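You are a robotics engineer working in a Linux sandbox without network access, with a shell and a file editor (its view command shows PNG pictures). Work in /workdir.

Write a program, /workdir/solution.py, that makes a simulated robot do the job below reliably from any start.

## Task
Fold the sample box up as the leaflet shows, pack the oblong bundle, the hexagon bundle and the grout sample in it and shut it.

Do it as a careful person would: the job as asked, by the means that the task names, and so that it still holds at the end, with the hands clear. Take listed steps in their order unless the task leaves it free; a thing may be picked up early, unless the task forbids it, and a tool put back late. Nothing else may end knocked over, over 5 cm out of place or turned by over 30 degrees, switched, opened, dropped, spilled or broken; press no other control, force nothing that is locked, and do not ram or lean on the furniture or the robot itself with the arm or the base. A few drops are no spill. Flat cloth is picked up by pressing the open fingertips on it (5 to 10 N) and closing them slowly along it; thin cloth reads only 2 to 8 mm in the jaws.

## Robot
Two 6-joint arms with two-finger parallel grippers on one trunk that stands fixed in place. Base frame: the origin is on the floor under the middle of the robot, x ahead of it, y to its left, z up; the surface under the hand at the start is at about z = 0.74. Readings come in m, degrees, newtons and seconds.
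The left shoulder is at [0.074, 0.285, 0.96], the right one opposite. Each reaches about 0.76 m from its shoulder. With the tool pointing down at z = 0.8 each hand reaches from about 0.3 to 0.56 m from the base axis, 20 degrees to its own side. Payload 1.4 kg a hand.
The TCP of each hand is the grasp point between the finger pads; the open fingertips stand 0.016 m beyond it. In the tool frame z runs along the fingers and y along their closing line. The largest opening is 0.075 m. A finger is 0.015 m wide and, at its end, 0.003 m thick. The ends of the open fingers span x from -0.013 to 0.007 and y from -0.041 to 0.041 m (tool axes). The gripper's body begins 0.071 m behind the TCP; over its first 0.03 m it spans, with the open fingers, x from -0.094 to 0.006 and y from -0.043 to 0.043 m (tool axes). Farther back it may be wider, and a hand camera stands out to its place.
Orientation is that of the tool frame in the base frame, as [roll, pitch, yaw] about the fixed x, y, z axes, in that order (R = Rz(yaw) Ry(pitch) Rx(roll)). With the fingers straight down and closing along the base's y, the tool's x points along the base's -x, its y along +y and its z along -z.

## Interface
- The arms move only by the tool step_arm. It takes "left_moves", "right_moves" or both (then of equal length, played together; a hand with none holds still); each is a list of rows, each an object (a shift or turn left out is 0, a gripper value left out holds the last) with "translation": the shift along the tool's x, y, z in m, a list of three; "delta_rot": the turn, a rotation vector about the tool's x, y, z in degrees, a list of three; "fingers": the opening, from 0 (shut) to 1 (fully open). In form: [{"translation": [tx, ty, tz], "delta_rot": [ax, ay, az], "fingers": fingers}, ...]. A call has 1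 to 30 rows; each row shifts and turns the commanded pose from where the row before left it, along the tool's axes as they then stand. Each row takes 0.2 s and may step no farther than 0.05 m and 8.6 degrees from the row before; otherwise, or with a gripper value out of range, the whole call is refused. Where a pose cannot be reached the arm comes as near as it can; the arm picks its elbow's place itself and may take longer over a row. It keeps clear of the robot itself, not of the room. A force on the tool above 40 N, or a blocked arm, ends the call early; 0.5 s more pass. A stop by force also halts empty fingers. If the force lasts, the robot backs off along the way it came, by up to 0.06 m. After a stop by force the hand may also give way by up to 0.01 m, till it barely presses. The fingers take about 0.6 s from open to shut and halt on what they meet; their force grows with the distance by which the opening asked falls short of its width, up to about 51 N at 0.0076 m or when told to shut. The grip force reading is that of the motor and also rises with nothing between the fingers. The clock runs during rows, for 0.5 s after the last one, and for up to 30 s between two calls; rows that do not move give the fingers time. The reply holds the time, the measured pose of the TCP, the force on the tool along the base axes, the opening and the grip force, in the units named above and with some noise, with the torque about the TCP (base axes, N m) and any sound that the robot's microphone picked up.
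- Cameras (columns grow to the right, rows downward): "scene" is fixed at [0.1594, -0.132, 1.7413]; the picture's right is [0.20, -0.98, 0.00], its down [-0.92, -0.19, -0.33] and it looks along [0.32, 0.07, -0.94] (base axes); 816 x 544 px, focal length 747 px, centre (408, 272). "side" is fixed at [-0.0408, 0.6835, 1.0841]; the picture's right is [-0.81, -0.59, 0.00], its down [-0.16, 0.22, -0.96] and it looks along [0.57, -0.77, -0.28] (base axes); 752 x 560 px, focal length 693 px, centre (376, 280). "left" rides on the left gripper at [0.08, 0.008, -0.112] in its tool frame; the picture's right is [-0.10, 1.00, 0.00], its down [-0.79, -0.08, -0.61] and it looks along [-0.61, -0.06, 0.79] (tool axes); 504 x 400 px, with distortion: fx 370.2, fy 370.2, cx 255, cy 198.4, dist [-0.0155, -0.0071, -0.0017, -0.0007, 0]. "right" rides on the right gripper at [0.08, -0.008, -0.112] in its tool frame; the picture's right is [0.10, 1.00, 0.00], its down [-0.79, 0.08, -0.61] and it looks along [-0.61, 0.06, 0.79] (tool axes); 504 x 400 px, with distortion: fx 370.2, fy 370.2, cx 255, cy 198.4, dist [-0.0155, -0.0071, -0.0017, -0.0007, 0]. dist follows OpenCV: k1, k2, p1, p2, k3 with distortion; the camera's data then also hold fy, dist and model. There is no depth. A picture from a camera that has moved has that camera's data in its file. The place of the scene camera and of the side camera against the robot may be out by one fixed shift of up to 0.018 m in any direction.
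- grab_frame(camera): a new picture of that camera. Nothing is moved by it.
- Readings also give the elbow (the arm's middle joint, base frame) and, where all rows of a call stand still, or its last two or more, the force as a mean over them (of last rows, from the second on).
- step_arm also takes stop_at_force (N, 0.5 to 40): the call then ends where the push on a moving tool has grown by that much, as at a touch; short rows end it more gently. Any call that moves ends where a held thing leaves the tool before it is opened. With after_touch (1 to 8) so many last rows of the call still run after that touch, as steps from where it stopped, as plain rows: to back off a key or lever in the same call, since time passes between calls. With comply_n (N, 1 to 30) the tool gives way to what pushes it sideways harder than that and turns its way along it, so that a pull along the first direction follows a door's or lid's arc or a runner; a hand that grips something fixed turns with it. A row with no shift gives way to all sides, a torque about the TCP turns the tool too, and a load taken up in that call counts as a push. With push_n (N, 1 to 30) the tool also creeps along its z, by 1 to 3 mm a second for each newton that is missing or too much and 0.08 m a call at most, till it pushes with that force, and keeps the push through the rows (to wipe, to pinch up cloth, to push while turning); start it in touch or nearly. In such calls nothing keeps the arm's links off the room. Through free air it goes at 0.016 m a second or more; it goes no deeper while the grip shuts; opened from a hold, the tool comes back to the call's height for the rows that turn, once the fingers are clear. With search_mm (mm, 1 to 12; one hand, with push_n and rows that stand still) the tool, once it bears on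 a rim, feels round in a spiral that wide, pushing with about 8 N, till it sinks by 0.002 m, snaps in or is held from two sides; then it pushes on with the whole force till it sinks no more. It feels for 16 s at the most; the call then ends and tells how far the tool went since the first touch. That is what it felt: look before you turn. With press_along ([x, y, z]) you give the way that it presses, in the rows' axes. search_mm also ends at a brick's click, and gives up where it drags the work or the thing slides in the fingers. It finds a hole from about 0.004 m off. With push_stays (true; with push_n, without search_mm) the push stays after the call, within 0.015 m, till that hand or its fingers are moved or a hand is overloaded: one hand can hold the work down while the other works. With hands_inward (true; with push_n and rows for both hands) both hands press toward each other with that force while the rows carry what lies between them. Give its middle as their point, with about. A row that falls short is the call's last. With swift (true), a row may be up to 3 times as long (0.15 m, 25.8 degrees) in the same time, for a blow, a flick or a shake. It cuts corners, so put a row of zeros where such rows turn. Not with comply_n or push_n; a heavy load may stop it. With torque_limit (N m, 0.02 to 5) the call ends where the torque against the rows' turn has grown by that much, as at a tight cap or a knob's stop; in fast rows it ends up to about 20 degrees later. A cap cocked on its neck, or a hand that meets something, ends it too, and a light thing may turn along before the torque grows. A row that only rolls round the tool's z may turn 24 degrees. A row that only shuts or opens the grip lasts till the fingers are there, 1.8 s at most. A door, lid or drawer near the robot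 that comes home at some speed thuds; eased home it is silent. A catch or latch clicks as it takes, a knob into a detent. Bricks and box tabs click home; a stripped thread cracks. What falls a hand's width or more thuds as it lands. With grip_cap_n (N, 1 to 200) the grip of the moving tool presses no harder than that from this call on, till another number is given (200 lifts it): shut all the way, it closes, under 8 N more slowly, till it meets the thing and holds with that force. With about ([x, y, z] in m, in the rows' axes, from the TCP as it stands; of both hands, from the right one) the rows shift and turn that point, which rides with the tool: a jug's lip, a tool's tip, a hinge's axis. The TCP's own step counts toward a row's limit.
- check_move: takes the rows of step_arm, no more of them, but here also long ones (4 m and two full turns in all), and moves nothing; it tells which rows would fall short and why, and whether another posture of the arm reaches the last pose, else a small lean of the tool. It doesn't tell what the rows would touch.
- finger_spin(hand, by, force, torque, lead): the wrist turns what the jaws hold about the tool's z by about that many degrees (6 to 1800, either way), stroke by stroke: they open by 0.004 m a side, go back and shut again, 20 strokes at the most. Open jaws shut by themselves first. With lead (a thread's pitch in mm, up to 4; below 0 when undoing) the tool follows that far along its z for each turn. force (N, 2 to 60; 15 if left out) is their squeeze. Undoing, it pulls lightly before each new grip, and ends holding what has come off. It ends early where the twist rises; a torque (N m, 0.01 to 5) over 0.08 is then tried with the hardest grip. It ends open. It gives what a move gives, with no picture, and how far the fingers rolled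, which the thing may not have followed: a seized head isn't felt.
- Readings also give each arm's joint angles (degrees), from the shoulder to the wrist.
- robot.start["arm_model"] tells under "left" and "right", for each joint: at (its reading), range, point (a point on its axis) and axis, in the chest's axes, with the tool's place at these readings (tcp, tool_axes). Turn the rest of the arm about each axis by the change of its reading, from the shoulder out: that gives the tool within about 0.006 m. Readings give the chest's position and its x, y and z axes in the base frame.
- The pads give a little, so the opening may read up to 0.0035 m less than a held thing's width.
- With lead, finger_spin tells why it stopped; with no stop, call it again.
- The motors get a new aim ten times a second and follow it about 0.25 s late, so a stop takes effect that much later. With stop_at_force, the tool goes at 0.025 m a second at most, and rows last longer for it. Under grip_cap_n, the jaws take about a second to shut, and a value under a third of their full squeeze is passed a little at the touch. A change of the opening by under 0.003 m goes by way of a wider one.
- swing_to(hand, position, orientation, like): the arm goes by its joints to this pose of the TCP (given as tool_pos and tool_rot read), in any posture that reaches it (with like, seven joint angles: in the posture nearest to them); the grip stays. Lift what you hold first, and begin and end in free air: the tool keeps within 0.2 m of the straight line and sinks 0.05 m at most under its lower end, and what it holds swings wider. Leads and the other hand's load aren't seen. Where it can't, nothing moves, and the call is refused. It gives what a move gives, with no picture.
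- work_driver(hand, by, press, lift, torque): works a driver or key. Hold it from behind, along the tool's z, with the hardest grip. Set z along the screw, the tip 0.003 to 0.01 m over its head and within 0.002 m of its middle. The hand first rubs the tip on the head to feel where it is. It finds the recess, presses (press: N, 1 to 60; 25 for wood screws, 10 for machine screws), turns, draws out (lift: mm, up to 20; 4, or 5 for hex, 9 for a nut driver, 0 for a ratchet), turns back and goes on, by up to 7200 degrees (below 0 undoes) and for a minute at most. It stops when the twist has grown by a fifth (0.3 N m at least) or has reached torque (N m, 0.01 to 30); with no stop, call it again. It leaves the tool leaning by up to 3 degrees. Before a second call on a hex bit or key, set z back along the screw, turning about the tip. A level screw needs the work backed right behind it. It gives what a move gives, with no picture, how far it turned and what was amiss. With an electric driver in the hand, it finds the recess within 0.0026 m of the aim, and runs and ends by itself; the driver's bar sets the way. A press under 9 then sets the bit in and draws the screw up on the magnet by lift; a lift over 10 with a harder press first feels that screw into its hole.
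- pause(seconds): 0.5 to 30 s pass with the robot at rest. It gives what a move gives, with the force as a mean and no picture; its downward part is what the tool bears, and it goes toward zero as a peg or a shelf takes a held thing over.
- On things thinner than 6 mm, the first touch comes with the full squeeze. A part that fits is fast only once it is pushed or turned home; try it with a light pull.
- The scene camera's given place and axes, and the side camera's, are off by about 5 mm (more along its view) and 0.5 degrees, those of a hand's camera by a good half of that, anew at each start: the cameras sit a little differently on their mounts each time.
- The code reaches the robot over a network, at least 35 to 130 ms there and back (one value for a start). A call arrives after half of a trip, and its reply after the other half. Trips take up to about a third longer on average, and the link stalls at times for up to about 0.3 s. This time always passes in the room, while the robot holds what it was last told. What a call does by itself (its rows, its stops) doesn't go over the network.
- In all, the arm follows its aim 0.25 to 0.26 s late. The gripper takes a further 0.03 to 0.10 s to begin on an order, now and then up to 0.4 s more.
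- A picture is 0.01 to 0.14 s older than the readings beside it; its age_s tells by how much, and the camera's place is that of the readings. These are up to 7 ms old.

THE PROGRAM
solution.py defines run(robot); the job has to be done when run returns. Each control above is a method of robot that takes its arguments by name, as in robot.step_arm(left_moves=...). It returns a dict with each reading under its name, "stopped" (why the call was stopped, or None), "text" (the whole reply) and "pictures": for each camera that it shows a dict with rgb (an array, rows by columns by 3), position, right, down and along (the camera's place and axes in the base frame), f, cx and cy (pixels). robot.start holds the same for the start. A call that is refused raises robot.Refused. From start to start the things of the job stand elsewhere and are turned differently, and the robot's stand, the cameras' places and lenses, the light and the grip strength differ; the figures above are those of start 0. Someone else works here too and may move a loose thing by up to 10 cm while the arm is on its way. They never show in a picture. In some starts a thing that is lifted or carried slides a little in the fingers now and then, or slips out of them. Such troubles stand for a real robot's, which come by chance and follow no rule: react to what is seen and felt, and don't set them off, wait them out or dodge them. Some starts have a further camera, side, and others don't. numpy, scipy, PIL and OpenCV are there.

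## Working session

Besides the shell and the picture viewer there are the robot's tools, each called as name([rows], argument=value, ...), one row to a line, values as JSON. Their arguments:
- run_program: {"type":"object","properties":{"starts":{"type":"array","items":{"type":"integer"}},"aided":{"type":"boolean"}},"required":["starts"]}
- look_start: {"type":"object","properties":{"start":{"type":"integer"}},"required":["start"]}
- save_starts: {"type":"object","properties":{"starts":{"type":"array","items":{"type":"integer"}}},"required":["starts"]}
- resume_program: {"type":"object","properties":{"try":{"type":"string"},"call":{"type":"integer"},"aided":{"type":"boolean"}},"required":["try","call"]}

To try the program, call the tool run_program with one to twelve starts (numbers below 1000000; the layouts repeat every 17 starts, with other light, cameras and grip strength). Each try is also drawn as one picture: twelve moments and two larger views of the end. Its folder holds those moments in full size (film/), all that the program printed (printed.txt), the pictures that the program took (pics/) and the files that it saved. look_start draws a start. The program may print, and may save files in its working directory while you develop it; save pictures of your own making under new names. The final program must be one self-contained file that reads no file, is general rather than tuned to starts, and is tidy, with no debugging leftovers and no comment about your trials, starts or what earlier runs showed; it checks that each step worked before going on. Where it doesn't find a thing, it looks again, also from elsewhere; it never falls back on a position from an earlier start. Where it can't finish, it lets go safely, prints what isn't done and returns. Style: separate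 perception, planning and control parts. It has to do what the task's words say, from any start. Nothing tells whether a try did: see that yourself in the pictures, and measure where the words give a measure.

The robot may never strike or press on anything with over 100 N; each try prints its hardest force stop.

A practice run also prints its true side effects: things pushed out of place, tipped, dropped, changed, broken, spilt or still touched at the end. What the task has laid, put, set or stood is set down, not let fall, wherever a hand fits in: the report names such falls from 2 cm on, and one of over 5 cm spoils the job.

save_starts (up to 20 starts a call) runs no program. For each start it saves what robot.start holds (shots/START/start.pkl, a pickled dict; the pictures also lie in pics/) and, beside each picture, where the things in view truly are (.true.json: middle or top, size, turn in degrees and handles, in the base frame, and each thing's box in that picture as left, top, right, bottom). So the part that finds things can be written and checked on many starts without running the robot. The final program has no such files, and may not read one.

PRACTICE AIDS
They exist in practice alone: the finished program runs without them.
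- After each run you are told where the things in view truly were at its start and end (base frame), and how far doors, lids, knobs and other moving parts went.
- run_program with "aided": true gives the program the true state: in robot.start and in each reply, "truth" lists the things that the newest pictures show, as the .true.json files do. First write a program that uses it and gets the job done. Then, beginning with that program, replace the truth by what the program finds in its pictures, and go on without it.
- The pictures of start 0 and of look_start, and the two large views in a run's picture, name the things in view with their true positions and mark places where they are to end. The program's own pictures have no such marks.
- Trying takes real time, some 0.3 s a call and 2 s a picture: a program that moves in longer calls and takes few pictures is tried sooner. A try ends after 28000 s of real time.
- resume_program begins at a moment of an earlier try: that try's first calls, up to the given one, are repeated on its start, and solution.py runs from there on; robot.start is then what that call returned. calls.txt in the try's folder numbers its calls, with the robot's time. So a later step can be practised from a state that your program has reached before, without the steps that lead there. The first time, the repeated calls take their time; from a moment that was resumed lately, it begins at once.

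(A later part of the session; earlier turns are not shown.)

run_program(starts=[145,146,147,148,149,150,151,152,153,154,155,156])

```text
start 145: the program ran to its end; ended at 1480 s after 1116 calls; force stops 0; side effects: sample box right dust is still touched; picture: runs/054_start145/film.png
truly, at the start (base frame, m): sample box middle [0.431, -0.001, 0.741], turned 9.0 degrees; oblong bundle middle [0.42, -0.293, 0.75], turned 106.0 degrees; sample box inside top [0.43, 0.001, 0.743], turned 9.0 degrees; hexagon bundle middle [0.314, -0.195, 0.75], turned 2.0 degrees; grout sample middle [0.696, -0.176, 0.755], turned 122.0 degrees; sample box left back ear middle [0.298, 0.086, 0.741], turned to 0.0 degrees (shut 90.0, open 0.0); sample box left side middle [0.315, -0.02, 0.741], turned to 0.0 degrees (shut 90.0, open 0.0); sample box left lid wing middle [0.291, 0.192, 0.741], turned to 0.0 degrees (shut 90.0, open 0.0); sample box back wall middle [0.413, 0.105, 0.741], turned to -0.0 degrees (shut 90.0, open 0.0); sample box left front ear middle [0.333, -0.126, 0.741], turned to -0.0 degrees (shut 90.0, open 0.0); sample box lid middle [0.397, 0.206, 0.741], turned to 0.0 degrees (shut 90.0, open 0.0); sample box front wall middle [0.448, -0.106, 0.741], turned to -0.0 degrees (shut 90.0, open 0.0); sample box inner wall middle [0.457, -0.163, 0.741], turned to -0.0 degrees (shut 90.0, open 0.0); sample box wall top middle [0.453, -0.135, 0.741], turned to -0.0 degrees (shut 90.0, open 0.0); sample box right back ear middle [0.529, 0.124, 0.741], turned to 0.0 degrees (shut 90.0, open 0.0); sample box right side middle [0.546, 0.019, 0.741], turned to 0.0 degrees (shut 90.0, open 0.0)
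truly, at the end (base frame, m): sample box middle [0.568, -0.361, 0.741], turned 35.0 degrees; oblong bundle middle [0.528, -0.359, 0.753], turned -51.0 degrees; sample box inside top [0.567, -0.36, 0.743], turned 35.0 degrees; hexagon bundle middle [0.567, -0.299, 0.753], turned 96.0 degrees; grout sample middle [0.596, -0.34, 0.758], turned 180.0 degrees; sample box right lid wing middle [0.521, -0.148, 0.786], turned to 97.9 degrees (shut 90.0, open 0.0); sample box lid middle [0.45, -0.194, 0.766], turned to 18.9 degrees (shut 90.0, open 0.0); sample box right back ear middle [0.574, -0.261, 0.766], turned to 88.1 degrees (shut 90.0, open 0.0); sample box lid flap middle [0.405, -0.129, 0.811], turned to 52.6 degrees (shut 90.0, open 0.0); sample box back wall middle [0.506, -0.274, 0.741], turned to 0.0 degrees (shut 90.0, open 0.0); sample box left lid wing middle [0.384, -0.244, 0.786], turned to 102.6 degrees (shut 90.0, open 0.0); sample box left back ear middle [0.472, -0.333, 0.766], turned to 88.0 degrees (shut 90.0, open 0.0); sample box right side middle [0.642, -0.309, 0.767], turned to 91.5 degrees (shut 90.0, open 0.0); sample box left side middle [0.494, -0.414, 0.767], turned to 91.3 degrees (shut 90.0, open 0.0); sample box wall top middle [0.613, -0.426, 0.793], turned to 88.9 degrees (shut 90.0, open 0.0); sample box right front ear middle [0.664, -0.39, 0.766], turned to 89.6 degrees (shut 90.0, open 0.0)
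truly, parts that move: sample box left back ear turns from 90 (shut) to 0 (open) degrees: 0 at the start, -27.9 to 149.3 on the way, 88 at the end; sample box left side turns from 90 (shut) to 0 (open) degrees: 0 at the start, 0 to 146.8 on the way, 91.3 at the end; sample box left lid wing turns from 90 (shut) to 0 (open) degrees: 0 at the start, 0 to 172 on the way, 102.6 at the end; sample box back wall turns from 90 (shut) to 0 (open) degrees: -0 at the start, -1.1 to 90.5 on the way, 0 at the end; sample box left front ear turns from 90 (shut) to 0 (open) degrees: -0 at the start, -27.9 to 149.7 on the way, 89.6 at the end; sample box lid turns from 90 (shut) to 0 (open) degrees: 0 at the start, -0.5 to 87.8 on the way, 18.9 at the end; sample box front wall turns from 90 (shut) to 0 (open) degrees: -0 at the start, -0.3 to 90.5 on the way, 89.5 at the end; sample box inner wall turns from 90 (shut) to 0 (open) degrees: -0 at the start, -0 to 109.4 on the way, 90.3 at the end
shutting the lid: the lid did not come over as it should
shutting the lid: a move was stopped: stopped in row 4 (right hand): the held thing left the tool; the commanded pose is now the measured one
shutting the lid: the box does not look as it should
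shutting the lid: no way to bend the flap
The box is folded, packed and shut.

start 146: the program ran to its end; ended at 1317 s after 1053 calls; force stops 2, the hardest at 40 N; side effects: none; picture: runs/054_start146/film.png
truly, at the start (base frame, m): sample box middle [0.37, 0.226, 0.741], turned 5.0 degrees; oblong bundle middle [0.485, -0.237, 0.75], turned 25.0 degrees; sample box inside top [0.369, 0.227, 0.743], turned 5.0 degrees; hexagon bundle middle [0.308, -0.148, 0.75], turned 164.0 degrees; grout sample middle [0.247, 0.006, 0.755], turned 98.0 degrees; sample box inner wall middle [0.383, 0.062, 0.741], turned to -0.0 degrees (shut 90.0, open 0.0); sample box left side middle [0.253, 0.216, 0.741], turned to 0.0 degrees (shut 90.0, open 0.0); sample box left front ear middle [0.262, 0.109, 0.741], turned to -0.0 degrees (shut 90.0, open 0.0); sample box front wall middle [0.378, 0.119, 0.741], turned to -0.0 degrees (shut 90.0, open 0.0); sample box wall top middle [0.381, 0.09, 0.741], turned to -0.0 degrees (shut 90.0, open 0.0); sample box left back ear middle [0.244, 0.322, 0.741], turned to 0.0 degrees (shut 90.0, open 0.0); sample box back wall middle [0.361, 0.333, 0.741], turned to -0.0 degrees (shut 90.0, open 0.0); sample box right side middle [0.486, 0.235, 0.741], turned to 0.0 degrees (shut 90.0, open 0.0); sample box right front ear middle [0.495, 0.128, 0.741], turned to -0.0 degrees (shut 90.0, open 0.0); sample box right back ear middle [0.477, 0.342, 0.741], turned to 0.0 degrees (shut 90.0, open 0.0); sample box left lid wing middle [0.246, 0.429, 0.741], turned to 0.0 degrees (shut 90.0, open 0.0)
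truly, at the end (base frame, m): sample box middle [0.453, -0.097, 0.741], turned 0.0 degrees; oblong bundle middle [0.414, -0.088, 0.753], turned 91.0 degrees; sample box inside top [0.453, -0.095, 0.743], turned 0.0 degrees; hexagon bundle middle [0.489, -0.061, 0.753], turned -150.0 degrees; grout sample middle [0.488, -0.121, 0.758], turned -134.0 degrees; sample box wall top middle [0.453, -0.175, 0.793], turned to 90.1 degrees (shut 90.0, open 0.0); sample box lid middle [0.453, -0.09, 0.791], turned to 93.8 degrees (shut 90.0, open 0.0); sample box lid flap middle [0.453, -0.167, 0.768], turned to 86.0 degrees (shut 90.0, open 0.0); sample box inner wall middle [0.453, -0.171, 0.767], turned to 89.1 degrees (shut 90.0, open 0.0); sample box front wall middle [0.453, -0.178, 0.767], turned to 89.4 degrees (shut 90.0, open 0.0); sample box left front ear middle [0.391, -0.175, 0.767], turned to 89.6 degrees (shut 90.0, open 0.0); sample box right front ear middle [0.516, -0.175, 0.767], turned to 89.6 degrees (shut 90.0, open 0.0); sample box left lid wing middle [0.37, -0.093, 0.771], turned to 101.3 degrees (shut 90.0, open 0.0); sample box left side middle [0.361, -0.097, 0.767], turned to 89.5 degrees (shut 90.0, open 0.0); sample box right lid wing middle [0.538, -0.092, 0.771], turned to 97.3 degrees (shut 90.0, open 0.0); sample box right side middle [0.545, -0.096, 0.767], turned to 89.5 degrees (shut 90.0, open 0.0)
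truly, parts that move: sample box inner wall turns from 90 (shut) to 0 (open) degrees: -0 at the start, -0 to 108.7 on the way, 89.1 at the end; sample box left side turns from 90 (shut) to 0 (open) degrees: 0 at the start, 0 to 146.6 on the way, 89.5 at the end; sample box left front ear turns from 90 (shut) to 0 (open) degrees: -0 at the start, -25.4 to 149.8 on the way, 89.6 at the end; sample box front wall turns from 90 (shut) to 0 (open) degrees: -0 at the start, -0.3 to 90.5 on the way, 89.4 at the end; sample box wall top turns from 90 (shut) to 0 (open) degrees: -0 at the start, -0.1 to 90.8 on the way, 90.1 at the end; sample box left back ear turns from 90 (shut) to 0 (open) degrees: 0 at the start, -27.9 to 149.9 on the way, 89.4 at the end; sample box back wall turns from 90 (shut) to 0 (open) degrees: -0 at the start, -2.4 to 90.5 on the way, 87.7 at the end; sample box right side turns from 90 (shut) to 0 (open) degrees: 0 at the start, 0 to 143.4 on the way, 89.5 at the end
the far side: a move was stopped: out of reach
The box is folded, packed and shut.

start 147: the program ran to its end; ended at 1216 s after 949 calls; force stops 0; side effects: none; picture: runs/054_start147/film.png
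truly, at the start (base frame, m): sample box middle [0.436, 0.076, 0.741], turned 16.0 degrees; oblong bundle middle [0.489, -0.234, 0.75], turned -14.0 degrees; sample box inside top [0.435, 0.078, 0.743], turned 16.0 degrees; hexagon bundle middle [0.333, -0.143, 0.75], turned 58.0 degrees; grout sample middle [0.676, -0.193, 0.755], turned -45.0 degrees; sample box left front ear middle [0.353, -0.059, 0.741], turned to -0.0 degrees (shut 90.0, open 0.0); sample box left back ear middle [0.294, 0.147, 0.741], turned to 0.0 degrees (shut 90.0, open 0.0); sample box left side middle [0.323, 0.044, 0.741], turned to 0.0 degrees (shut 90.0, open 0.0); sample box inner wall middle [0.481, -0.082, 0.741], turned to -0.0 degrees (shut 90.0, open 0.0); sample box wall top middle [0.473, -0.055, 0.741], turned to -0.0 degrees (shut 90.0, open 0.0); sample box left lid wing middle [0.275, 0.251, 0.741], turned to 0.0 degrees (shut 90.0, open 0.0); sample box front wall middle [0.465, -0.027, 0.741], turned to -0.0 degrees (shut 90.0, open 0.0); sample box back wall middle [0.406, 0.179, 0.741], turned to -0.0 degrees (shut 90.0, open 0.0); sample box lid middle [0.379, 0.277, 0.741], turned to 0.0 degrees (shut 90.0, open 0.0); sample box right front ear middle [0.578, 0.005, 0.741], turned to -0.0 degrees (shut 90.0, open 0.0); sample box right back ear middle [0.519, 0.211, 0.741], turned to 0.0 degrees (shut 90.0, open 0.0)
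truly, at the end (base frame, m): sample box middle [0.457, -0.088, 0.741], turned 2.0 degrees; oblong bundle middle [0.419, -0.078, 0.753], turned 92.0 degrees; sample box inside top [0.457, -0.086, 0.743], turned 2.0 degrees; grout sample middle [0.493, -0.108, 0.758], turned 69.0 degrees; sample box wall top middle [0.459, -0.166, 0.793], turned to 84.6 degrees (shut 90.0, open 0.0); sample box lid middle [0.457, -0.081, 0.79], turned to 94.2 degrees (shut 90.0, open 0.0); sample box inner wall middle [0.459, -0.163, 0.768], turned to 94.6 degrees (shut 90.0, open 0.0); sample box front wall middle [0.459, -0.17, 0.767], turned to 89.5 degrees (shut 90.0, open 0.0); sample box lid flap middle [0.459, -0.158, 0.766], turned to 85.6 degrees (shut 90.0, open 0.0); sample box left front ear middle [0.397, -0.168, 0.767], turned to 89.6 degrees (shut 90.0, open 0.0); sample box right front ear middle [0.521, -0.165, 0.767], turned to 89.6 degrees (shut 90.0, open 0.0); sample box left lid wing middle [0.373, -0.086, 0.771], turned to 100.4 degrees (shut 90.0, open 0.0); sample box left side middle [0.365, -0.09, 0.767], turned to 89.9 degrees (shut 90.0, open 0.0); sample box right lid wing middle [0.541, -0.081, 0.77], turned to 98.7 degrees (shut 90.0, open 0.0); sample box right side middle [0.548, -0.085, 0.767], turned to 89.9 degrees (shut 90.0, open 0.0); sample box back wall middle [0.454, -0.005, 0.767], turned to 87.7 degrees (shut 90.0, open 0.0)
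truly, parts that move: sample box left front ear turns from 90 (shut) to 0 (open) degrees: -0 at the start, -17.6 to 150.6 on the way, 89.6 at the end; sample box left back ear turns from 90 (shut) to 0 (open) degrees: 0 at the start, -17.6 to 149.4 on the way, 89.5 at the end; sample box left side turns from 90 (shut) to 0 (open) degrees: 0 at the start, 0 to 142.6 on the way, 89.9 at the end; sample box inner wall turns from 90 (shut) to 0 (open) degrees: -0 at the start, -0.1 to 128 on the way, 94.6 at the end; sample box wall top turns from 90 (shut) to 0 (open) degrees: -0 at the start, -0 to 86.5 on the way, 84.6 at the end; sample box left lid wing turns from 90 (shut) to 0 (open) degrees: 0 at the start, 0 to 169.2 on the way, 100.4 at the end; sample box front wall turns from 90 (shut) to 0 (open) degrees: -0 at the start, -0.3 to 90.5 on the way, 89.5 at the end; sample box back wall turns from 90 (shut) to 0 (open) degrees: -0 at the start, -0.6 to 90.5 on the way, 87.7 at the end
The box is folded, packed and shut.

start 148: the program ran to its end; ended at 1539 s after 1255 calls; force stops 0; side effects: none; picture: runs/054_start148/film.png
truly, at the start (base frame, m): sample box middle [0.442, 0.177, 0.741], turned 17.0 degrees; oblong bundle middle [0.546, -0.121, 0.75], turned -170.0 degrees; sample box inside top [0.441, 0.178, 0.743], turned 17.0 degrees; hexagon bundle middle [0.39, -0.095, 0.75], turned -179.0 degrees; grout sample middle [0.476, -0.206, 0.755], turned 151.0 degrees; sample box left side middle [0.329, 0.143, 0.741], turned to 0.0 degrees (shut 90.0, open 0.0); sample box left back ear middle [0.299, 0.245, 0.741], turned to 0.0 degrees (shut 90.0, open 0.0); sample box back wall middle [0.411, 0.279, 0.741],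 turned to -0.0 degrees (shut 90.0, open 0.0); sample box left front ear middle [0.361, 0.04, 0.741], turned to -0.0 degrees (shut 90.0, open 0.0); sample box front wall middle [0.473, 0.074, 0.741], turned to -0.0 degrees (shut 90.0, open 0.0); sample box left lid wing middle [0.278, 0.349, 0.741], turned to 0.0 degrees (shut 90.0, open 0.0); sample box wall top middle [0.481, 0.046, 0.741], turned to -0.0 degrees (shut 90.0, open 0.0); sample box lid middle [0.381, 0.377, 0.741], turned to -0.0 degrees (shut 90.0, open 0.0); sample box right side middle [0.554, 0.21, 0.741], turned to 0.0 degrees (shut 90.0, open 0.0); sample box right back ear middle [0.523, 0.312, 0.741], turned to 0.0 degrees (shut 90.0, open 0.0); sample box inner wall middle [0.489, 0.019, 0.741], turned to -0.0 degrees (shut 90.0, open 0.0)
truly, at the end (base frame, m): sample box middle [0.394, -0.098, 0.741], turned 11.0 degrees; oblong bundle middle [0.356, -0.094, 0.753], turned -79.0 degrees; sample box inside top [0.393, -0.096, 0.743], turned 11.0 degrees; sample box wall top middle [0.408, -0.175, 0.793], turned to 87.5 degrees (shut 90.0, open 0.0); sample box lid middle [0.392, -0.091, 0.79], turned to 94.1 degrees (shut 90.0, open 0.0); sample box inner wall middle [0.407, -0.171, 0.768], turned to 91.7 degrees (shut 90.0, open 0.0); sample box front wall middle [0.409, -0.178, 0.767], turned to 89.4 degrees (shut 90.0, open 0.0); sample box lid flap middle [0.407, -0.167, 0.766], turned to 85.7 degrees (shut 90.0, open 0.0); sample box left front ear middle [0.347, -0.186, 0.767], turned to 89.6 degrees (shut 90.0, open 0.0); sample box right front ear middle [0.469, -0.163, 0.767], turned to 89.6 degrees (shut 90.0, open 0.0); sample box left lid wing middle [0.312, -0.109, 0.77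], turned to 102.3 degrees (shut 90.0, open 0.0); sample box left side middle [0.304, -0.115, 0.767], turned to 90.1 degrees (shut 90.0, open 0.0); sample box right lid wing middle [0.476, -0.078, 0.77], turned to 97.3 degrees (shut 90.0, open 0.0); sample box right side middle [0.484, -0.081, 0.767], turned to 89.5 degrees (shut 90.0, open 0.0); sample box back wall middle [0.379, -0.017, 0.767], turned to 88.0 degrees (shut 90.0, open 0.0); sample box left back ear middle [0.317, -0.032, 0.767], turned to 89.5 degrees (shut 90.0, open 0.0)
truly, parts that move: sample box left side turns from 90 (shut) to 0 (open) degrees: 0 at the start, 0 to 158.6 on the way, 90.1 at the end; sample box left back ear turns from 90 (shut) to 0 (open) degrees: 0 at the start, -70.6 to 149.5 on the way, 89.5 at the end; sample box back wall turns from 90 (shut) to 0 (open) degrees: -0 at the start, -0.6 to 90.5 on the way, 88 at the end; sample box left front ear turns from 90 (shut) to 0 (open) degrees: -0 at the start, -70.7 to 150.3 on the way, 89.6 at the end; sample box front wall turns from 90 (shut) to 0 (open) degrees: -0 at the start, -0.3 to 90.6 on the way, 89.4 at the end; sample box left lid wing turns from 90 (shut) to 0 (open) degrees: 0 at the start, 0 to 171.2 on the way, 102.3 at the end; sample box wall top turns from 90 (shut) to 0 (open) degrees: -0 at the start, -0 to 89.6 on the way, 87.5 at the end; sample box lid turns from 90 (shut) to 0 (open) degrees: -0 at the start, -0.6 to 94.1 on the way, 94.1 at the end
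moving the samples aside: a move was stopped: stopped in row 3 (right hand): the held thing left the tool; the commanded pose is now the measured one
the far wing: its edge did not come up
The box is folded, packed and shut.

start 149: the program ran to its end; ended at 1340 s after 1032 calls; force stops 0; side effects: none; picture: runs/054_start149/film.png
truly, at the start (base frame, m): sample box middle [0.439, -0.007, 0.741], turned 19.0 degrees; oblong bundle middle [0.417, -0.363, 0.75], turned 164.0 degrees; sample box inside top [0.438, -0.006, 0.743], turned 19.0 degrees; hexagon bundle middle [0.395, -0.261, 0.75], turned 23.0 degrees; grout sample middle [0.685, -0.225, 0.755], turned 172.0 degrees; sample box left back ear middle [0.293, 0.056, 0.741], turned to 0.0 degrees (shut 90.0, open 0.0); sample box left side middle [0.328, -0.045, 0.741], turned to 0.0 degrees (shut 90.0, open 0.0); sample box left lid wing middle [0.269, 0.159, 0.741], turned to 0.0 degrees (shut 90.0, open 0.0); sample box back wall middle [0.404, 0.094, 0.741], turned to -0.0 degrees (shut 90.0, open 0.0); sample box left front ear middle [0.363, -0.147, 0.741], turned to -0.0 degrees (shut 90.0, open 0.0); sample box lid middle [0.371, 0.191, 0.741], turned to -0.0 degrees (shut 90.0, open 0.0); sample box front wall middle [0.473, -0.109, 0.741], turned to -0.0 degrees (shut 90.0, open 0.0); sample box inner wall middle [0.492, -0.163, 0.741], turned to -0.0 degrees (shut 90.0, open 0.0); sample box wall top middle [0.483, -0.136, 0.741], turned to -0.0 degrees (shut 90.0, open 0.0); sample box right back ear middle [0.515, 0.132, 0.741], turned to 0.0 degrees (shut 90.0, open 0.0); sample box right side middle [0.549, 0.031, 0.741], turned to 0.0 degrees (shut 90.0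, open 0.0)
truly, at the end (base frame, m): sample box middle [0.464, -0.096, 0.741], turned 4.0 degrees; oblong bundle middle [0.498, -0.084, 0.753], turned -85.0 degrees; sample box inside top [0.464, -0.094, 0.743], turned 4.0 degrees; grout sample middle [0.431, -0.121, 0.758], turned -165.0 degrees; sample box wall top middle [0.47, -0.174, 0.793], turned to 82.8 degrees (shut 90.0, open 0.0); sample box lid middle [0.463, -0.089, 0.794], turned to 91.6 degrees (shut 90.0, open 0.0); sample box lid flap middle [0.469, -0.166, 0.774], turned to 88.0 degrees (shut 90.0, open 0.0); sample box inner wall middle [0.469, -0.17, 0.768], turned to 96.3 degrees (shut 90.0, open 0.0); sample box front wall middle [0.47, -0.177, 0.767], turned to 89.5 degrees (shut 90.0, open 0.0); sample box left front ear middle [0.407, -0.179, 0.767], turned to 89.6 degrees (shut 90.0, open 0.0); sample box right front ear middle [0.532, -0.169, 0.767], turned to 89.6 degrees (shut 90.0, open 0.0); sample box left lid wing middle [0.381, -0.098, 0.775], turned to 102.8 degrees (shut 90.0, open 0.0); sample box left side middle [0.372, -0.103, 0.767], turned to 89.5 degrees (shut 90.0, open 0.0); sample box right lid wing middle [0.548, -0.086, 0.774], turned to 96.9 degrees (shut 90.0, open 0.0); sample box right side middle [0.555, -0.089, 0.767], turned to 89.4 degrees (shut 90.0, open 0.0); sample box back wall middle [0.458, -0.013, 0.767], turned to 87.5 degrees (shut 90.0, open 0.0)
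truly, parts that move: sample box left back ear turns from 90 (shut) to 0 (open) degrees: 0 at the start, -25.1 to 150 on the way, 89.4 at the end; sample box left side turns from 90 (shut) to 0 (open) degrees: 0 at the start, 0 to 145.3 on the way, 89.5 at the end; sample box left lid wing turns from 90 (shut) to 0 (open) degrees: 0 at the start, 0 to 172 on the way, 102.8 at the end; sample box back wall turns from 90 (shut) to 0 (open) degrees: -0 at the start, -1.3 to 90.5 on the way, 87.5 at the end; sample box left front ear turns from 90 (shut) to 0 (open) degrees: -0 at the start, -25.1 to 150 on the way, 89.6 at the end; sample box lid turns from 90 (shut) to 0 (open) degrees: -0 at the start, -0.4 to 91.7 on the way, 91.6 at the end; sample box front wall turns from 90 (shut) to 0 (open) degrees: -0 at the start, -0.3 to 90.6 on the way, 89.5 at the end; sample box inner wall turns from 90 (shut) to 0 (open) degrees: -0 at the start, -0 to 129.1 on the way, 96.3 at the end
the left arm's command is uncertain: it found no way there; nothing moved
the left arm's command is uncertain: it found no way there; nothing moved
the left arm's command is uncertain: it found no way there; nothing moved
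the left arm's command is uncertain: it found no way there; nothing moved
the left arm's command is uncertain: it found no way there; nothing moved
the left arm's command is uncertain: it found no way there; nothing moved
the left arm's command is uncertain: it found no way there; nothing moved
the left arm's command is uncertain: it found no way there; nothing moved
the right arm's command is uncertain: it found no way there; nothing moved
the left arm's command is uncertain: it found no way there; nothing moved
the right arm's command is uncertain: it found no way there; nothing moved
the right arm's command is uncertain: it found no way there; nothing moved
the left arm's command is uncertain: it found no way there; nothing moved
the right arm's command is uncertain: it found no way there; nothing moved
the left arm's command is uncertain: it found no way there; nothing moved
the right arm's command is uncertain: it found no way there; nothing moved
the left arm's command is uncertain: it found no way there; nothing moved
the right arm's command is uncertain: it found no way there; nothing moved
the left arm's command is uncertain: it found no way there; nothing moved
the left arm's command is uncertain: it found no way there; nothing moved
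the left arm's command is uncertain: it found no way there; nothing moved
the right arm's command is uncertain: it found no way there; nothing moved
The box is folded, packed and shut.

start 150: the program ran to its end; ended at 1277 s after 1019 calls; force stops 0; side effects: none; picture: runs/054_start150/film.png
truly, at the start (base frame, m): sample box middle [0.319, 0.077, 0.741], turned -16.0 degrees; oblong bundle middle [0.438, -0.375, 0.75], turned -168.0 degrees; sample box inside top [0.319, 0.079, 0.743], turned -16.0 degrees; hexagon bundle middle [0.422, -0.221, 0.75], turned -175.0 degrees; grout sample middle [0.462, -0.143, 0.755], turned -177.0 degrees; sample box front wall middle [0.29, -0.026, 0.741], turned to -0.0 degrees (shut 90.0, open 0.0); sample box left side middle [0.206, 0.109, 0.741], turned to -0.0 degrees (shut 90.0, open 0.0); sample box left front ear middle [0.177, 0.005, 0.741], turned to -0.0 degrees (shut 90.0, open 0.0); sample box wall top middle [0.282, -0.054, 0.741], turned to -0.0 degrees (shut 90.0, open 0.0); sample box inner wall middle [0.275, -0.081, 0.741], turned to -0.0 degrees (shut 90.0, open 0.0); sample box back wall middle [0.348, 0.181, 0.741], turned to -0.0 degrees (shut 90.0, open 0.0); sample box left back ear middle [0.235, 0.212, 0.741], turned to 0.0 degrees (shut 90.0, open 0.0); sample box right side middle [0.432, 0.046, 0.741], turned to 0.0 degrees (shut 90.0, open 0.0); sample box right front ear middle [0.403, -0.058, 0.741], turned to -0.0 degrees (shut 90.0, open 0.0); sample box right back ear middle [0.46, 0.149, 0.741], turned to 0.0 degrees (shut 90.0, open 0.0); sample box lid middle [0.375, 0.279, 0.741], turned to 0.0 degrees (shut 90.0, open 0.0)
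truly, at the end (base frame, m): sample box middle [0.441, -0.081, 0.741], turned 3.0 degrees; oblong bundle middle [0.405, -0.071, 0.753], turned -85.0 degrees; sample box inside top [0.441, -0.079, 0.743], turned 3.0 degrees; hexagon bundle middle [0.473, -0.041, 0.753], turned -87.0 degrees; grout sample middle [0.48, -0.104, 0.758], turned 74.0 degrees; sample box wall top middle [0.445, -0.16, 0.793], turned to 86.8 degrees (shut 90.0, open 0.0); sample box lid middle [0.441, -0.074, 0.793], turned to 91.9 degrees (shut 90.0, open 0.0); sample box lid flap middle [0.445, -0.151, 0.773], turned to 87.7 degrees (shut 90.0, open 0.0); sample box right front ear middle [0.508, -0.156, 0.767], turned to 89.6 degrees (shut 90.0, open 0.0); sample box inner wall middle [0.445, -0.156, 0.768], turned to 92.4 degrees (shut 90.0, open 0.0); sample box right lid wing middle [0.525, -0.073, 0.774], turned to 98.1 degrees (shut 90.0, open 0.0); sample box front wall middle [0.446, -0.163, 0.767], turned to 89.4 degrees (shut 90.0, open 0.0); sample box right side middle [0.533, -0.076, 0.767], turned to 89.5 degrees (shut 90.0, open 0.0); sample box left front ear middle [0.383, -0.163, 0.767], turned to 89.6 degrees (shut 90.0, open 0.0); sample box left lid wing middle [0.358, -0.082, 0.774], turned to 101.7 degrees (shut 90.0, open 0.0); sample box right back ear middle [0.5, 0.0, 0.767], turned to 89.4 degrees (shut 90.0, open 0.0)
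truly, parts that move: sample box front wall turns from 90 (shut) to 0 (open) degrees: -0 at the start, -0.3 to 90.5 on the way, 89.4 at the end; sample box left side turns from 90 (shut) to 0 (open) degrees: -0 at the start, -0 to 147.2 on the way, 89.5 at the end; sample box left front ear turns from 90 (shut) to 0 (open) degrees: -0 at the start, -27.8 to 150.4 on the way, 89.6 at the end; sample box wall top turns from 90 (shut) to 0 (open) degrees: -0 at the start, -0 to 89 on the way, 86.8 at the end; sample box inner wall turns from 90 (shut) to 0 (open) degrees: -0 at the start, -0.1 to 128.2 on the way, 92.4 at the end; sample box back wall turns from 90 (shut) to 0 (open) degrees: -0 at the start, -3 to 90.5 on the way, 87.5 at the end; sample box left back ear turns from 90 (shut) to 0 (open) degrees: 0 at the start, -29.5 to 149.5 on the way, 89.4 at the end; sample box right side turns from 90 (shut) to 0 (open) degrees: 0 at the start, 0 to 142.8 on the way, 89.5 at the end
the far side: its edge did not come up
packing the hexagon bundle: it is not between the fingers
The box is folded, packed and shut.

start 151: the program ran to its end; ended at 1254 s after 975 calls; force stops 0; side effects: none; picture: runs/054_start151/film.png
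truly, at the start (base frame, m): sample box middle [0.359, 0.051, 0.741], turned 15.0 degrees; oblong bundle middle [0.294, -0.271, 0.75], turned -34.0 degrees; sample box inside top [0.358, 0.053, 0.743], turned 15.0 degrees; hexagon bundle middle [0.466, -0.243, 0.75], turned -144.0 degrees; grout sample middle [0.249, -0.162, 0.755], turned 117.0 degrees; sample box back wall middle [0.33, 0.154, 0.741], turned to -0.0 degrees (shut 90.0, open 0.0); sample box left side middle [0.246, 0.02, 0.741], turned to 0.0 degrees (shut 90.0, open 0.0); sample box left back ear middle [0.218, 0.123, 0.741], turned to 0.0 degrees (shut 90.0, open 0.0); sample box inner wall middle [0.403, -0.108, 0.741], turned to -0.0 degrees (shut 90.0, open 0.0); sample box left front ear middle [0.275, -0.084, 0.741], turned to -0.0 degrees (shut 90.0, open 0.0); sample box right side middle [0.472, 0.082, 0.741], turned to 0.0 degrees (shut 90.0, open 0.0); sample box wall top middle [0.395, -0.08, 0.741], turned to -0.0 degrees (shut 90.0, open 0.0); sample box right back ear middle [0.443, 0.185, 0.741], turned to 0.0 degrees (shut 90.0, open 0.0); sample box front wall middle [0.387, -0.052, 0.741], turned to -0.0 degrees (shut 90.0, open 0.0); sample box lid middle [0.303, 0.253, 0.741], turned to 0.0 degrees (shut 90.0, open 0.0); sample box left lid wing middle [0.199, 0.227, 0.741], turned to 0.0 degrees (shut 90.0, open 0.0)
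truly, at the end (base frame, m): sample box middle [0.429, -0.074, 0.741], turned 1.0 degrees; oblong bundle middle [0.391, -0.062, 0.753], turned -90.0 degrees; hexagon bundle middle [0.466, -0.032, 0.753], turned 93.0 degrees; grout sample middle [0.466, -0.097, 0.758], turned 177.0 degrees; sample box wall top middle [0.43, -0.153, 0.793], turned to 85.9 degrees (shut 90.0, open 0.0); sample box lid middle [0.429, -0.068, 0.791], turned to 93.2 degrees (shut 90.0, open 0.0); sample box inner wall middle [0.43, -0.149, 0.768], turned to 93.2 degrees (shut 90.0, open 0.0); sample box lid flap middle [0.43, -0.145, 0.768], turned to 86.7 degrees (shut 90.0, open 0.0); sample box front wall middle [0.43, -0.156, 0.767], turned to 89.4 degrees (shut 90.0, open 0.0); sample box left front ear middle [0.368, -0.153, 0.767], turned to 89.6 degrees (shut 90.0, open 0.0); sample box right front ear middle [0.493, -0.152, 0.767], turned to 89.6 degrees (shut 90.0, open 0.0); sample box left lid wing middle [0.346, -0.071, 0.771], turned to 101.4 degrees (shut 90.0, open 0.0); sample box right lid wing middle [0.513, -0.07, 0.771], turned to 98.4 degrees (shut 90.0, open 0.0); sample box left side middle [0.338, -0.075, 0.767], turned to 89.5 degrees (shut 90.0, open 0.0); sample box right side middle [0.521, -0.073, 0.767], turned to 89.5 degrees (shut 90.0, open 0.0); sample box back wall middle [0.428, 0.008, 0.767], turned to 88.3 degrees (shut 90.0, open 0.0)
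truly, parts that move: sample box back wall turns from 90 (shut) to 0 (open) degrees: -0 at the start, -4.4 to 90.5 on the way, 88.3 at the end; sample box left side turns from 90 (shut) to 0 (open) degrees: 0 at the start, 0 to 145.8 on the way, 89.5 at the end; sample box left back ear turns from 90 (shut) to 0 (open) degrees: 0 at the start, -26.6 to 149 on the way, 89.5 at the end; sample box inner wall turns from 90 (shut) to 0 (open) degrees: -0 at the start, -0.1 to 127.8 on the way, 93.2 at the end; sample box left front ear turns from 90 (shut) to 0 (open) degrees: -0 at the start, -25.4 to 150.4 on the way, 89.6 at the end; sample box right side turns from 90 (shut) to 0 (open) degrees: 0 at the start, 0 to 141.8 on the way, 89.5 at the end; sample box wall top turns from 90 (shut) to 0 (open) degrees: -0 at the start, -0 to 87.6 on the way, 85.9 at the end; sample box right back ear turns from 90 (shut) to 0 (open) degrees: 0 at the start, -15 to 149.9 on the way, 89.5 at the end
the far wing: the box is not bent as it seemed
The box is folded, packed and shut.

start 152: the program ran to its end; ended at 1359 s after 988 calls; force stops 0; side effects: none; picture: runs/054_start152/film.png
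truly, at the start (base frame, m): sample box middle [0.352, 0.128, 0.741], turned 44.0 degrees; oblong bundle middle [0.527, -0.093, 0.75], turned -17.0 degrees; sample box inside top [0.351, 0.13, 0.743], turned 44.0 degrees; hexagon bundle middle [0.624, -0.027, 0.75], turned 105.0 degrees; grout sample middle [0.289, -0.089, 0.755], turned 103.0 degrees; sample box back wall middle [0.277, 0.205, 0.741], turned to -0.0 degrees (shut 90.0, open 0.0); sample box right side middle [0.436, 0.21, 0.741], turned to 0.0 degrees (shut 90.0, open 0.0); sample box right back ear middle [0.362, 0.286, 0.741], turned to 0.0 degrees (shut 90.0, open 0.0); leaflet middle [0.533, 0.324, 0.873], turned -55.0 degrees; sample box front wall middle [0.427, 0.051, 0.741], turned to -0.0 degrees (shut 90.0, open 0.0); sample box left side middle [0.268, 0.047, 0.741], turned to 0.0 degrees (shut 90.0, open 0.0); sample box right front ear middle [0.511, 0.133, 0.741], turned to -0.0 degrees (shut 90.0, open 0.0); sample box left back ear middle [0.194, 0.123, 0.741], turned to 0.0 degrees (shut 90.0, open 0.0); sample box lid middle [0.206, 0.278, 0.741], turned to 0.0 degrees (shut 90.0, open 0.0); sample box wall top middle [0.447, 0.031, 0.741], turned to -0.0 degrees (shut 90.0, open 0.0); sample box right lid wing middle [0.28, 0.355, 0.741], turned to 0.0 degrees (shut 90.0, open 0.0)
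truly, at the end (base frame, m): sample box middle [0.403, -0.064, 0.741], turned 31.0 degrees; oblong bundle middle [0.366, -0.068, 0.753], turned 121.0 degrees; sample box inside top [0.402, -0.063, 0.743], turned 31.0 degrees; hexagon bundle middle [0.412, -0.012, 0.753], turned 60.0 degrees; grout sample middle [0.442, -0.062, 0.758], turned 72.0 degrees; sample box wall top middle [0.443, -0.132, 0.793], turned to 87.6 degrees (shut 90.0, open 0.0); sample box lid middle [0.4, -0.058, 0.79], turned to 94.1 degrees (shut 90.0, open 0.0); sample box left front ear middle [0.389, -0.163, 0.767], turned to 89.6 degrees (shut 90.0, open 0.0); sample box inner wall middle [0.441, -0.128, 0.768], turned to 91.6 degrees (shut 90.0, open 0.0); sample box front wall middle [0.445, -0.135, 0.767], turned to 89.4 degrees (shut 90.0, open 0.0); sample box lid flap middle [0.439, -0.125, 0.766], turned to 85.7 degrees (shut 90.0, open 0.0); sample box left lid wing middle [0.33, -0.102, 0.77], turned to 102.7 degrees (shut 90.0, open 0.0); sample box left side middle [0.324, -0.111, 0.767], turned to 89.6 degrees (shut 90.0, open 0.0); sample box right front ear middle [0.496, -0.1, 0.767], turned to 89.6 degrees (shut 90.0, open 0.0); sample box right lid wing middle [0.473, -0.018, 0.77], turned to 99.5 degrees (shut 90.0, open 0.0); sample box right side middle [0.482, -0.018, 0.767], turned to 90.4 degrees (shut 90.0, open 0.0)
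truly, parts that move: sample box back wall turns from 90 (shut) to 0 (open) degrees: -0 at the start, -1.4 to 90.5 on the way, 88 at the end; sample box right side turns from 90 (shut) to 0 (open) degrees: 0 at the start, 0 to 159.3 on the way, 90.4 at the end; sample box right back ear turns from 90 (shut) to 0 (open) degrees: 0 at the start, -73.2 to 150.4 on the way, 89.5 at the end; sample box front wall turns from 90 (shut) to 0 (open) degrees: -0 at the start, -0.3 to 90.6 on the way, 89.4 at the end; sample box left side turns from 90 (shut) to 0 (open) degrees: 0 at the start, 0 to 146.7 on the way, 89.6 at the end; sample box right front ear turns from 90 (shut) to 0 (open) degrees: -0 at the start, -73.2 to 149.6 on the way, 89.6 at the end; sample box left back ear turns from 90 (shut) to 0 (open) degrees: 0 at the start, -27.9 to 150 on the way, 89.5 at the end; sample box lid turns from 90 (shut) to 0 (open) degrees: 0 at the start, -0.5 to 94.1 on the way, 94.1 at the end
The box is folded, packed and shut.

start 153: the program ran to its end; ended at 1305 s after 1034 calls; force stops 0; side effects: none; picture: runs/054_start153/film.png
truly, at the start (base frame, m): sample box middle [0.415, -0.011, 0.741], turned 27.0 degrees; oblong bundle middle [0.444, -0.365, 0.75], turned -12.0 degrees; sample box inside top [0.415, -0.009, 0.743], turned 27.0 degrees; hexagon bundle middle [0.358, -0.232, 0.75], turned 76.0 degrees; grout sample middle [0.57, -0.247, 0.755], turned -47.0 degrees; sample box left back ear middle [0.263, 0.033, 0.741], turned to 0.0 degrees (shut 90.0, open 0.0); sample box back wall middle [0.368, 0.085, 0.741], turned to -0.0 degrees (shut 90.0, open 0.0); sample box left lid wing middle [0.225, 0.132, 0.741], turned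 to 0.0 degrees (shut 90.0, open 0.0); sample box left side middle [0.311, -0.063, 0.741], turned to 0.0 degrees (shut 90.0, open 0.0); sample box left front ear middle [0.359, -0.159, 0.741], turned to -0.0 degrees (shut 90.0, open 0.0); sample box lid middle [0.322, 0.177, 0.741], turned to -0.0 degrees (shut 90.0, open 0.0); sample box inner wall middle [0.489, -0.158, 0.741], turned to -0.0 degrees (shut 90.0, open 0.0); sample box wall top middle [0.476, -0.132, 0.741], turned to -0.0 degrees (shut 90.0, open 0.0); sample box right back ear middle [0.472, 0.137, 0.741], turned to 0.0 degrees (shut 90.0, open 0.0); sample box lid flap middle [0.278, 0.264, 0.741], turned to 0.0 degrees (shut 90.0, open 0.0); sample box front wall middle [0.463, -0.107, 0.741], turned to -0.0 degrees (shut 90.0, open 0.0)
truly, at the end (base frame, m): sample box middle [0.449, -0.126, 0.741], turned -3.0 degrees; oblong bundle middle [0.487, -0.115, 0.753], turned 89.0 degrees; sample box inside top [0.449, -0.124, 0.743], turned -3.0 degrees; hexagon bundle middle [0.416, -0.086, 0.753], turned 79.0 degrees; grout sample middle [0.409, -0.149, 0.758], turned 65.0 degrees; sample box wall top middle [0.445, -0.204, 0.793], turned to 90.4 degrees (shut 90.0, open 0.0); sample box lid middle [0.449, -0.119, 0.79], turned to 94.3 degrees (shut 90.0, open 0.0); sample box inner wall middle [0.445, -0.2, 0.767], turned to 88.8 degrees (shut 90.0, open 0.0); sample box front wall middle [0.445, -0.207, 0.767], turned to 89.4 degrees (shut 90.0, open 0.0); sample box lid flap middle [0.445, -0.196, 0.766], turned to 85.5 degrees (shut 90.0, open 0.0); sample box left front ear middle [0.383, -0.201, 0.767], turned to 89.6 degrees (shut 90.0, open 0.0); sample box right front ear middle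 [0.507, -0.207, 0.767], turned to 89.6 degrees (shut 90.0, open 0.0); sample box left lid wing middle [0.366, -0.117, 0.771], turned to 102.4 degrees (shut 90.0, open 0.0); sample box left side middle [0.357, -0.121, 0.767], turned to 90.2 degrees (shut 90.0, open 0.0); sample box right lid wing middle [0.534, -0.125, 0.77], turned to 96.3 degrees (shut 90.0, open 0.0); sample box right side middle [0.54, -0.13, 0.767], turned to 89.6 degrees (shut 90.0, open 0.0)
truly, parts that move: sample box left back ear turns from 90 (shut) to 0 (open) degrees: 0 at the start, -74 to 149.7 on the way, 89.5 at the end; sample box back wall turns from 90 (shut) to 0 (open) degrees: -0 at the start, -0.4 to 90.5 on the way, 87.7 at the end; sample box left lid wing turns from 90 (shut) to 0 (open) degrees: 0 at the start, 0 to 172 on the way, 102.4 at the end; sample box left side turns from 90 (shut) to 0 (open) degrees: 0 at the start, 0 to 159.5 on the way, 90.2 at the end; sample box left front ear turns from 90 (shut) to 0 (open) degrees: -0 at the start, -72.1 to 149.8 on the way, 89.6 at the end; sample box lid turns from 90 (shut) to 0 (open) degrees: -0 at the start, -0.5 to 94.3 on the way, 94.3 at the end; sample box inner wall turns from 90 (shut) to 0 (open) degrees: -0 at the start, -0 to 137.2 on the way, 88.8 at the end; sample box wall top turns from 90 (shut) to 0 (open) degrees: -0 at the start, -0 to 92.7 on the way, 90.4 at the end
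packing the oblong bundle: it is not between the fingers
The box is folded, packed and shut.

start 154: the program ran to its end; ended at 1324 s after 1011 calls; force stops 0; side effects: none; picture: runs/054_start154/film.png
truly, at the start (base frame, m): sample box middle [0.468, 0.131, 0.741], turned -18.0 degrees; oblong bundle middle [0.649, -0.332, 0.75], turned 0.0 degrees; sample box inside top [0.469, 0.133, 0.743], turned -18.0 degrees; hexagon bundle middle [0.409, -0.141, 0.75], turned 158.0 degrees; grout sample middle [0.619, -0.149, 0.755], turned 9.0 degrees; sample box left front ear middle [0.324, 0.064, 0.741], turned to -0.0 degrees (shut 90.0, open 0.0); sample box left side middle [0.357, 0.167, 0.741], turned to 0.0 degrees (shut 90.0, open 0.0); sample box inner wall middle [0.418, -0.025, 0.741], turned to -0.0 degrees (shut 90.0, open 0.0); sample box wall top middle [0.427, 0.002, 0.741], turned to -0.0 degrees (shut 90.0, open 0.0); sample box front wall middle [0.436, 0.029, 0.741], turned to -0.0 degrees (shut 90.0, open 0.0); sample box left back ear middle [0.389, 0.269, 0.741], turned to 0.0 degrees (shut 90.0, open 0.0); sample box back wall middle [0.501, 0.234, 0.741], turned to -0.0 degrees (shut 90.0, open 0.0); sample box right front ear middle [0.547, -0.007, 0.741], turned to -0.0 degrees (shut 90.0, open 0.0); sample box right side middle [0.58, 0.096, 0.741], turned to 0.0 degrees (shut 90.0, open 0.0); sample box left lid wing middle [0.431, 0.366, 0.741], turned to 0.0 degrees (shut 90.0, open 0.0)
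truly, at the end (base frame, m): sample box middle [0.455, -0.108, 0.741], turned 0.0 degrees; oblong bundle middle [0.421, -0.095, 0.753], turned 90.0 degrees; sample box inside top [0.455, -0.107, 0.743], turned 0.0 degrees; grout sample middle [0.491, -0.13, 0.758], turned 168.0 degrees; sample box wall top middle [0.454, -0.187, 0.793], turned to 86.7 degrees (shut 90.0, open 0.0); sample box lid middle [0.455, -0.101, 0.789], turned to 94.7 degrees (shut 90.0, open 0.0); sample box inner wall middle [0.454, -0.183, 0.768], turned to 92.5 degrees (shut 90.0, open 0.0); sample box front wall middle [0.454, -0.19, 0.767], turned to 89.5 degrees (shut 90.0, open 0.0); sample box lid flap middle [0.454, -0.178, 0.765], turned to 85.0 degrees (shut 90.0, open 0.0); sample box left front ear middle [0.392, -0.186, 0.767], turned to 89.6 degrees (shut 90.0, open 0.0); sample box right front ear middle [0.516, -0.187, 0.767], turned to 89.6 degrees (shut 90.0, open 0.0); sample box left lid wing middle [0.371, -0.103, 0.77], turned to 101.2 degrees (shut 90.0, open 0.0); sample box left side middle [0.363, -0.108, 0.767], turned to 90.7 degrees (shut 90.0, open 0.0); sample box right lid wing middle [0.539, -0.104, 0.77], turned to 96.8 degrees (shut 90.0, open 0.0); sample box right side middle [0.546, -0.109, 0.767], turned to 90.4 degrees (shut 90.0, open 0.0); sample box back wall middle [0.455, -0.026, 0.767], turned to 87.7 degrees (shut 90.0, open 0.0)
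truly, parts that move: sample box left front ear turns from 90 (shut) to 0 (open) degrees: -0 at the start, -65.4 to 150 on the way, 89.6 at the end; sample box left side turns from 90 (shut) to 0 (open) degrees: 0 at the start, 0 to 156.8 on the way, 90.7 at the end; sample box inner wall turns from 90 (shut) to 0 (open) degrees: -0 at the start, -0 to 136.9 on the way, 92.5 at the end; sample box wall top turns from 90 (shut) to 0 (open) degrees: -0 at the start, -0.1 to 88.9 on the way, 86.7 at the end; sample box front wall turns from 90 (shut) to 0 (open) degrees: -0 at the start, -0.3 to 90.7 on the way, 89.5 at the end; sample box left back ear turns from 90 (shut) to 0 (open) degrees: 0 at the start, -62.4 to 149.9 on the way, 89.5 at the end; sample box back wall turns from 90 (shut) to 0 (open) degrees: -0 at the start, -1.7 to 90.5 on the way, 87.7 at the end; sample box right front ear turns from 90 (shut) to 0 (open) degrees: -0 at the start, -51.2 to 149.8 on the way, 89.6 at the end
packing the hexagon bundle: it is not between the fingers
The box is folded, packed and shut.

start 155: the program ran to its end; ended at 1149 s after 923 calls; force stops 0; side effects: none; picture: runs/054_start155/film.png
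truly, at the start (base frame, m): sample box middle [0.468, 0.097, 0.741], turned 4.0 degrees; oblong bundle middle [0.384, -0.218, 0.75], turned -109.0 degrees; sample box inside top [0.467, 0.099, 0.743], turned 4.0 degrees; hexagon bundle middle [0.684, -0.162, 0.75], turned 31.0 degrees; grout sample middle [0.3, -0.131, 0.755], turned 171.0 degrees; sample box left side middle [0.351, 0.089, 0.741], turned to 0.0 degrees (shut 90.0, open 0.0); sample box left back ear middle [0.343, 0.196, 0.741], turned to 0.0 degrees (shut 90.0, open 0.0); sample box left front ear middle [0.359, -0.018, 0.741], turned to -0.0 degrees (shut 90.0, open 0.0); sample box back wall middle [0.46, 0.204, 0.741], turned to -0.0 degrees (shut 90.0, open 0.0); sample box left lid wing middle [0.346, 0.302, 0.741], turned to 0.0 degrees (shut 90.0, open 0.0); sample box front wall middle [0.475, -0.01, 0.741], turned to -0.0 degrees (shut 90.0, open 0.0); sample box wall top middle [0.477, -0.038, 0.741], turned to -0.0 degrees (shut 90.0, open 0.0); sample box lid middle [0.453, 0.306, 0.741], turned to 0.0 degrees (shut 90.0, open 0.0); sample box inner wall middle [0.479, -0.067, 0.741], turned to -0.0 degrees (shut 90.0, open 0.0); sample box right side middle [0.584, 0.106, 0.741], turned to 0.0 degrees (shut 90.0, open 0.0); sample box right back ear middle [0.577, 0.212, 0.741], turned to 0.0 degrees (shut 90.0, open 0.0)
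truly, at the end (base frame, m): sample box middle [0.443, -0.116, 0.741], turned 0.0 degrees; oblong bundle middle [0.476, -0.108, 0.753], turned -91.0 degrees; sample box inside top [0.443, -0.114, 0.743], turned 0.0 degrees; hexagon bundle middle [0.738, -0.223, 0.75], turned 22.0 degrees; grout sample middle [0.369, -0.369, 0.755], turned 62.0 degrees; sample box lid flap middle [0.445, 0.123, 0.888], turned to 61.9 degrees (shut 90.0, open 0.0); sample box wall top middle [0.443, -0.194, 0.793], turned to 88.7 degrees (shut 90.0, open 0.0); sample box left lid wing middle [0.362, 0.058, 0.837], turned to 103.0 degrees (shut 90.0, open 0.0); sample box lid middle [0.444, 0.067, 0.82], turned to 0.1 degrees (shut 90.0, open 0.0); sample box inner wall middle [0.443, -0.19, 0.768], turned to 90.4 degrees (shut 90.0, open 0.0); sample box front wall middle [0.443, -0.197, 0.767], turned to 89.4 degrees (shut 90.0, open 0.0); sample box right lid wing middle [0.529, 0.057, 0.837], turned to 98.1 degrees (shut 90.0, open 0.0); sample box right front ear middle [0.505, -0.194, 0.767], turned to 89.6 degrees (shut 90.0, open 0.0); sample box left front ear middle [0.381, -0.194, 0.766], turned to 89.6 degrees (shut 90.0, open 0.0); sample box right side middle [0.535, -0.116, 0.767], turned to 89.1 degrees (shut 90.0, open 0.0); sample box left side middle [0.352, -0.115, 0.767], turned to 91.1 degrees (shut 90.0, open 0.0)
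truly, parts that move: sample box left side turns from 90 (shut) to 0 (open) degrees: 0 at the start, -0.2 to 159.2 on the way, 91.1 at the end; sample box left back ear turns from 90 (shut) to 0 (open) degrees: 0 at the start, -73.1 to 148.9 on the way, 87.9 at the end; sample box left front ear turns from 90 (shut) to 0 (open) degrees: -0 at the start, -73.1 to 150.5 on the way, 89.6 at the end; sample box back wall turns from 90 (shut) to 0 (open) degrees: -0 at the start, -0.9 to 38 on the way, 38 at the end; sample box left lid wing turns from 90 (shut) to 0 (open) degrees: 0 at the start, 0 to 172 on the way, 103 at the end; sample box front wall turns from 90 (shut) to 0 (open) degrees: -0 at the start, -0.3 to 90.5 on the way, 89.4 at the end; sample box wall top turns from 90 (shut) to 0 (open) degrees: -0 at the start, -0 to 90.4 on the way, 88.7 at the end; sample box lid turns from 90 (shut) to 0 (open) degrees: 0 at the start, -0.5 to 13 on the way, 0.1 at the end
moving the samples aside: it has been moved
packing the hexagon bundle: no way to carry it
packing the hexagon bundle: it is not between the fingers
packing the hexagon bundle: it is not between the fingers
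packing the hexagon bundle: no way to carry it
packing the hexagon bundle: no way to carry it
packing the hexagon bundle: no way to carry it
Gave up on packing the hexagon bundle. Not done: packing, shutting the box.

start 156: the program ran to its end; ended at 1305 s after 1030 calls; force stops 1, the hardest at 40 N; side effects: none; picture: runs/054_start156/film.png
truly, at the start (base frame, m): sample box middle [0.386, 0.162, 0.741], turned 14.0 degrees; oblong bundle middle [0.377, -0.187, 0.75], turned -127.0 degrees; sample box inside top [0.385, 0.164, 0.743], turned 14.0 degrees; hexagon bundle middle [0.243, -0.056, 0.75], turned 60.0 degrees; grout sample middle [0.504, -0.123, 0.755], turned -17.0 degrees; sample box back wall middle [0.359, 0.266, 0.741], turned to -0.0 degrees (shut 90.0, open 0.0); sample box left side middle [0.272, 0.133, 0.741], turned to 0.0 degrees (shut 90.0, open 0.0); sample box left back ear middle [0.246, 0.236, 0.741], turned to 0.0 degrees (shut 90.0, open 0.0); sample box left front ear middle [0.299, 0.029, 0.741], turned to -0.0 degrees (shut 90.0, open 0.0); sample box front wall middle [0.413, 0.058, 0.741], turned to -0.0 degrees (shut 90.0, open 0.0); sample box right side middle [0.499, 0.192, 0.741], turned to 0.0 degrees (shut 90.0, open 0.0); sample box right back ear middle [0.472, 0.295, 0.741], turned to 0.0 degrees (shut 90.0, open 0.0); sample box inner wall middle [0.427, 0.003, 0.741], turned to -0.0 degrees (shut 90.0, open 0.0); sample box lid middle [0.334, 0.365, 0.741], turned to 0.0 degrees (shut 90.0, open 0.0); sample box wall top middle [0.42, 0.03, 0.741], turned to -0.0 degrees (shut 90.0, open 0.0); sample box left lid wing middle [0.229, 0.341, 0.741], turned to 0.0 degrees (shut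 90.0, open 0.0)
truly, at the end (base frame, m): sample box middle [0.447, -0.097, 0.741], turned 0.0 degrees; oblong bundle middle [0.411, -0.086, 0.753], turned -91.0 degrees; sample box inside top [0.447, -0.095, 0.743], turned 0.0 degrees; hexagon bundle middle [0.484, -0.057, 0.753], turned -87.0 degrees; grout sample middle [0.48, -0.119, 0.758], turned -10.0 degrees; sample box wall top middle [0.448, -0.175, 0.793], turned to 88.3 degrees (shut 90.0, open 0.0); sample box lid middle [0.447, -0.09, 0.79], turned to 94.2 degrees (shut 90.0, open 0.0); sample box inner wall middle [0.448, -0.172, 0.768], turned to 90.9 degrees (shut 90.0, open 0.0); sample box front wall middle [0.448, -0.179, 0.767], turned to 89.4 degrees (shut 90.0, open 0.0); sample box lid flap middle [0.448, -0.167, 0.766], turned to 85.5 degrees (shut 90.0, open 0.0); sample box left front ear middle [0.385, -0.176, 0.767], turned to 89.6 degrees (shut 90.0, open 0.0); sample box left lid wing middle [0.364, -0.093, 0.77], turned to 101.0 degrees (shut 90.0, open 0.0); sample box left side middle [0.355, -0.098, 0.767], turned to 89.6 degrees (shut 90.0, open 0.0); sample box right lid wing middle [0.531, -0.092, 0.77], turned to 99.4 degrees (shut 90.0, open 0.0); sample box right side middle [0.538, -0.096, 0.767], turned to 90.3 degrees (shut 90.0, open 0.0); sample box back wall middle [0.447, -0.014, 0.767], turned to 87.7 degrees (shut 90.0, open 0.0)
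truly, parts that move: sample box back wall turns from 90 (shut) to 0 (open) degrees: -0 at the start, -1.6 to 90.5 on the way, 87.7 at the end; sample box left side turns from 90 (shut) to 0 (open) degrees: 0 at the start, 0 to 146 on the way, 89.6 at the end; sample box left back ear turns from 90 (shut) to 0 (open) degrees: 0 at the start, -27.2 to 150 on the way, 89.5 at the end; sample box left front ear turns from 90 (shut) to 0 (open) degrees: -0 at the start, -24.9 to 150.2 on the way, 89.6 at the end; sample box front wall turns from 90 (shut) to 0 (open) degrees: -0 at the start, -0.3 to 90.6 on the way, 89.4 at the end; sample box right side turns from 90 (shut) to 0 (open) degrees: 0 at the start, 0 to 160.4 on the way, 90.3 at the end; sample box right back ear turns from 90 (shut) to 0 (open) degrees: 0 at the start, -76.7 to 149.6 on the way, 89.5 at the end; sample box inner wall turns from 90 (shut) to 0 (open) degrees: -0 at the start, -0 to 136.4 on the way, 90.9 at the end
moving the samples aside: it is not where it was
moving the samples aside: a move was stopped: out of reach
The box is folded, packed and shut.
```

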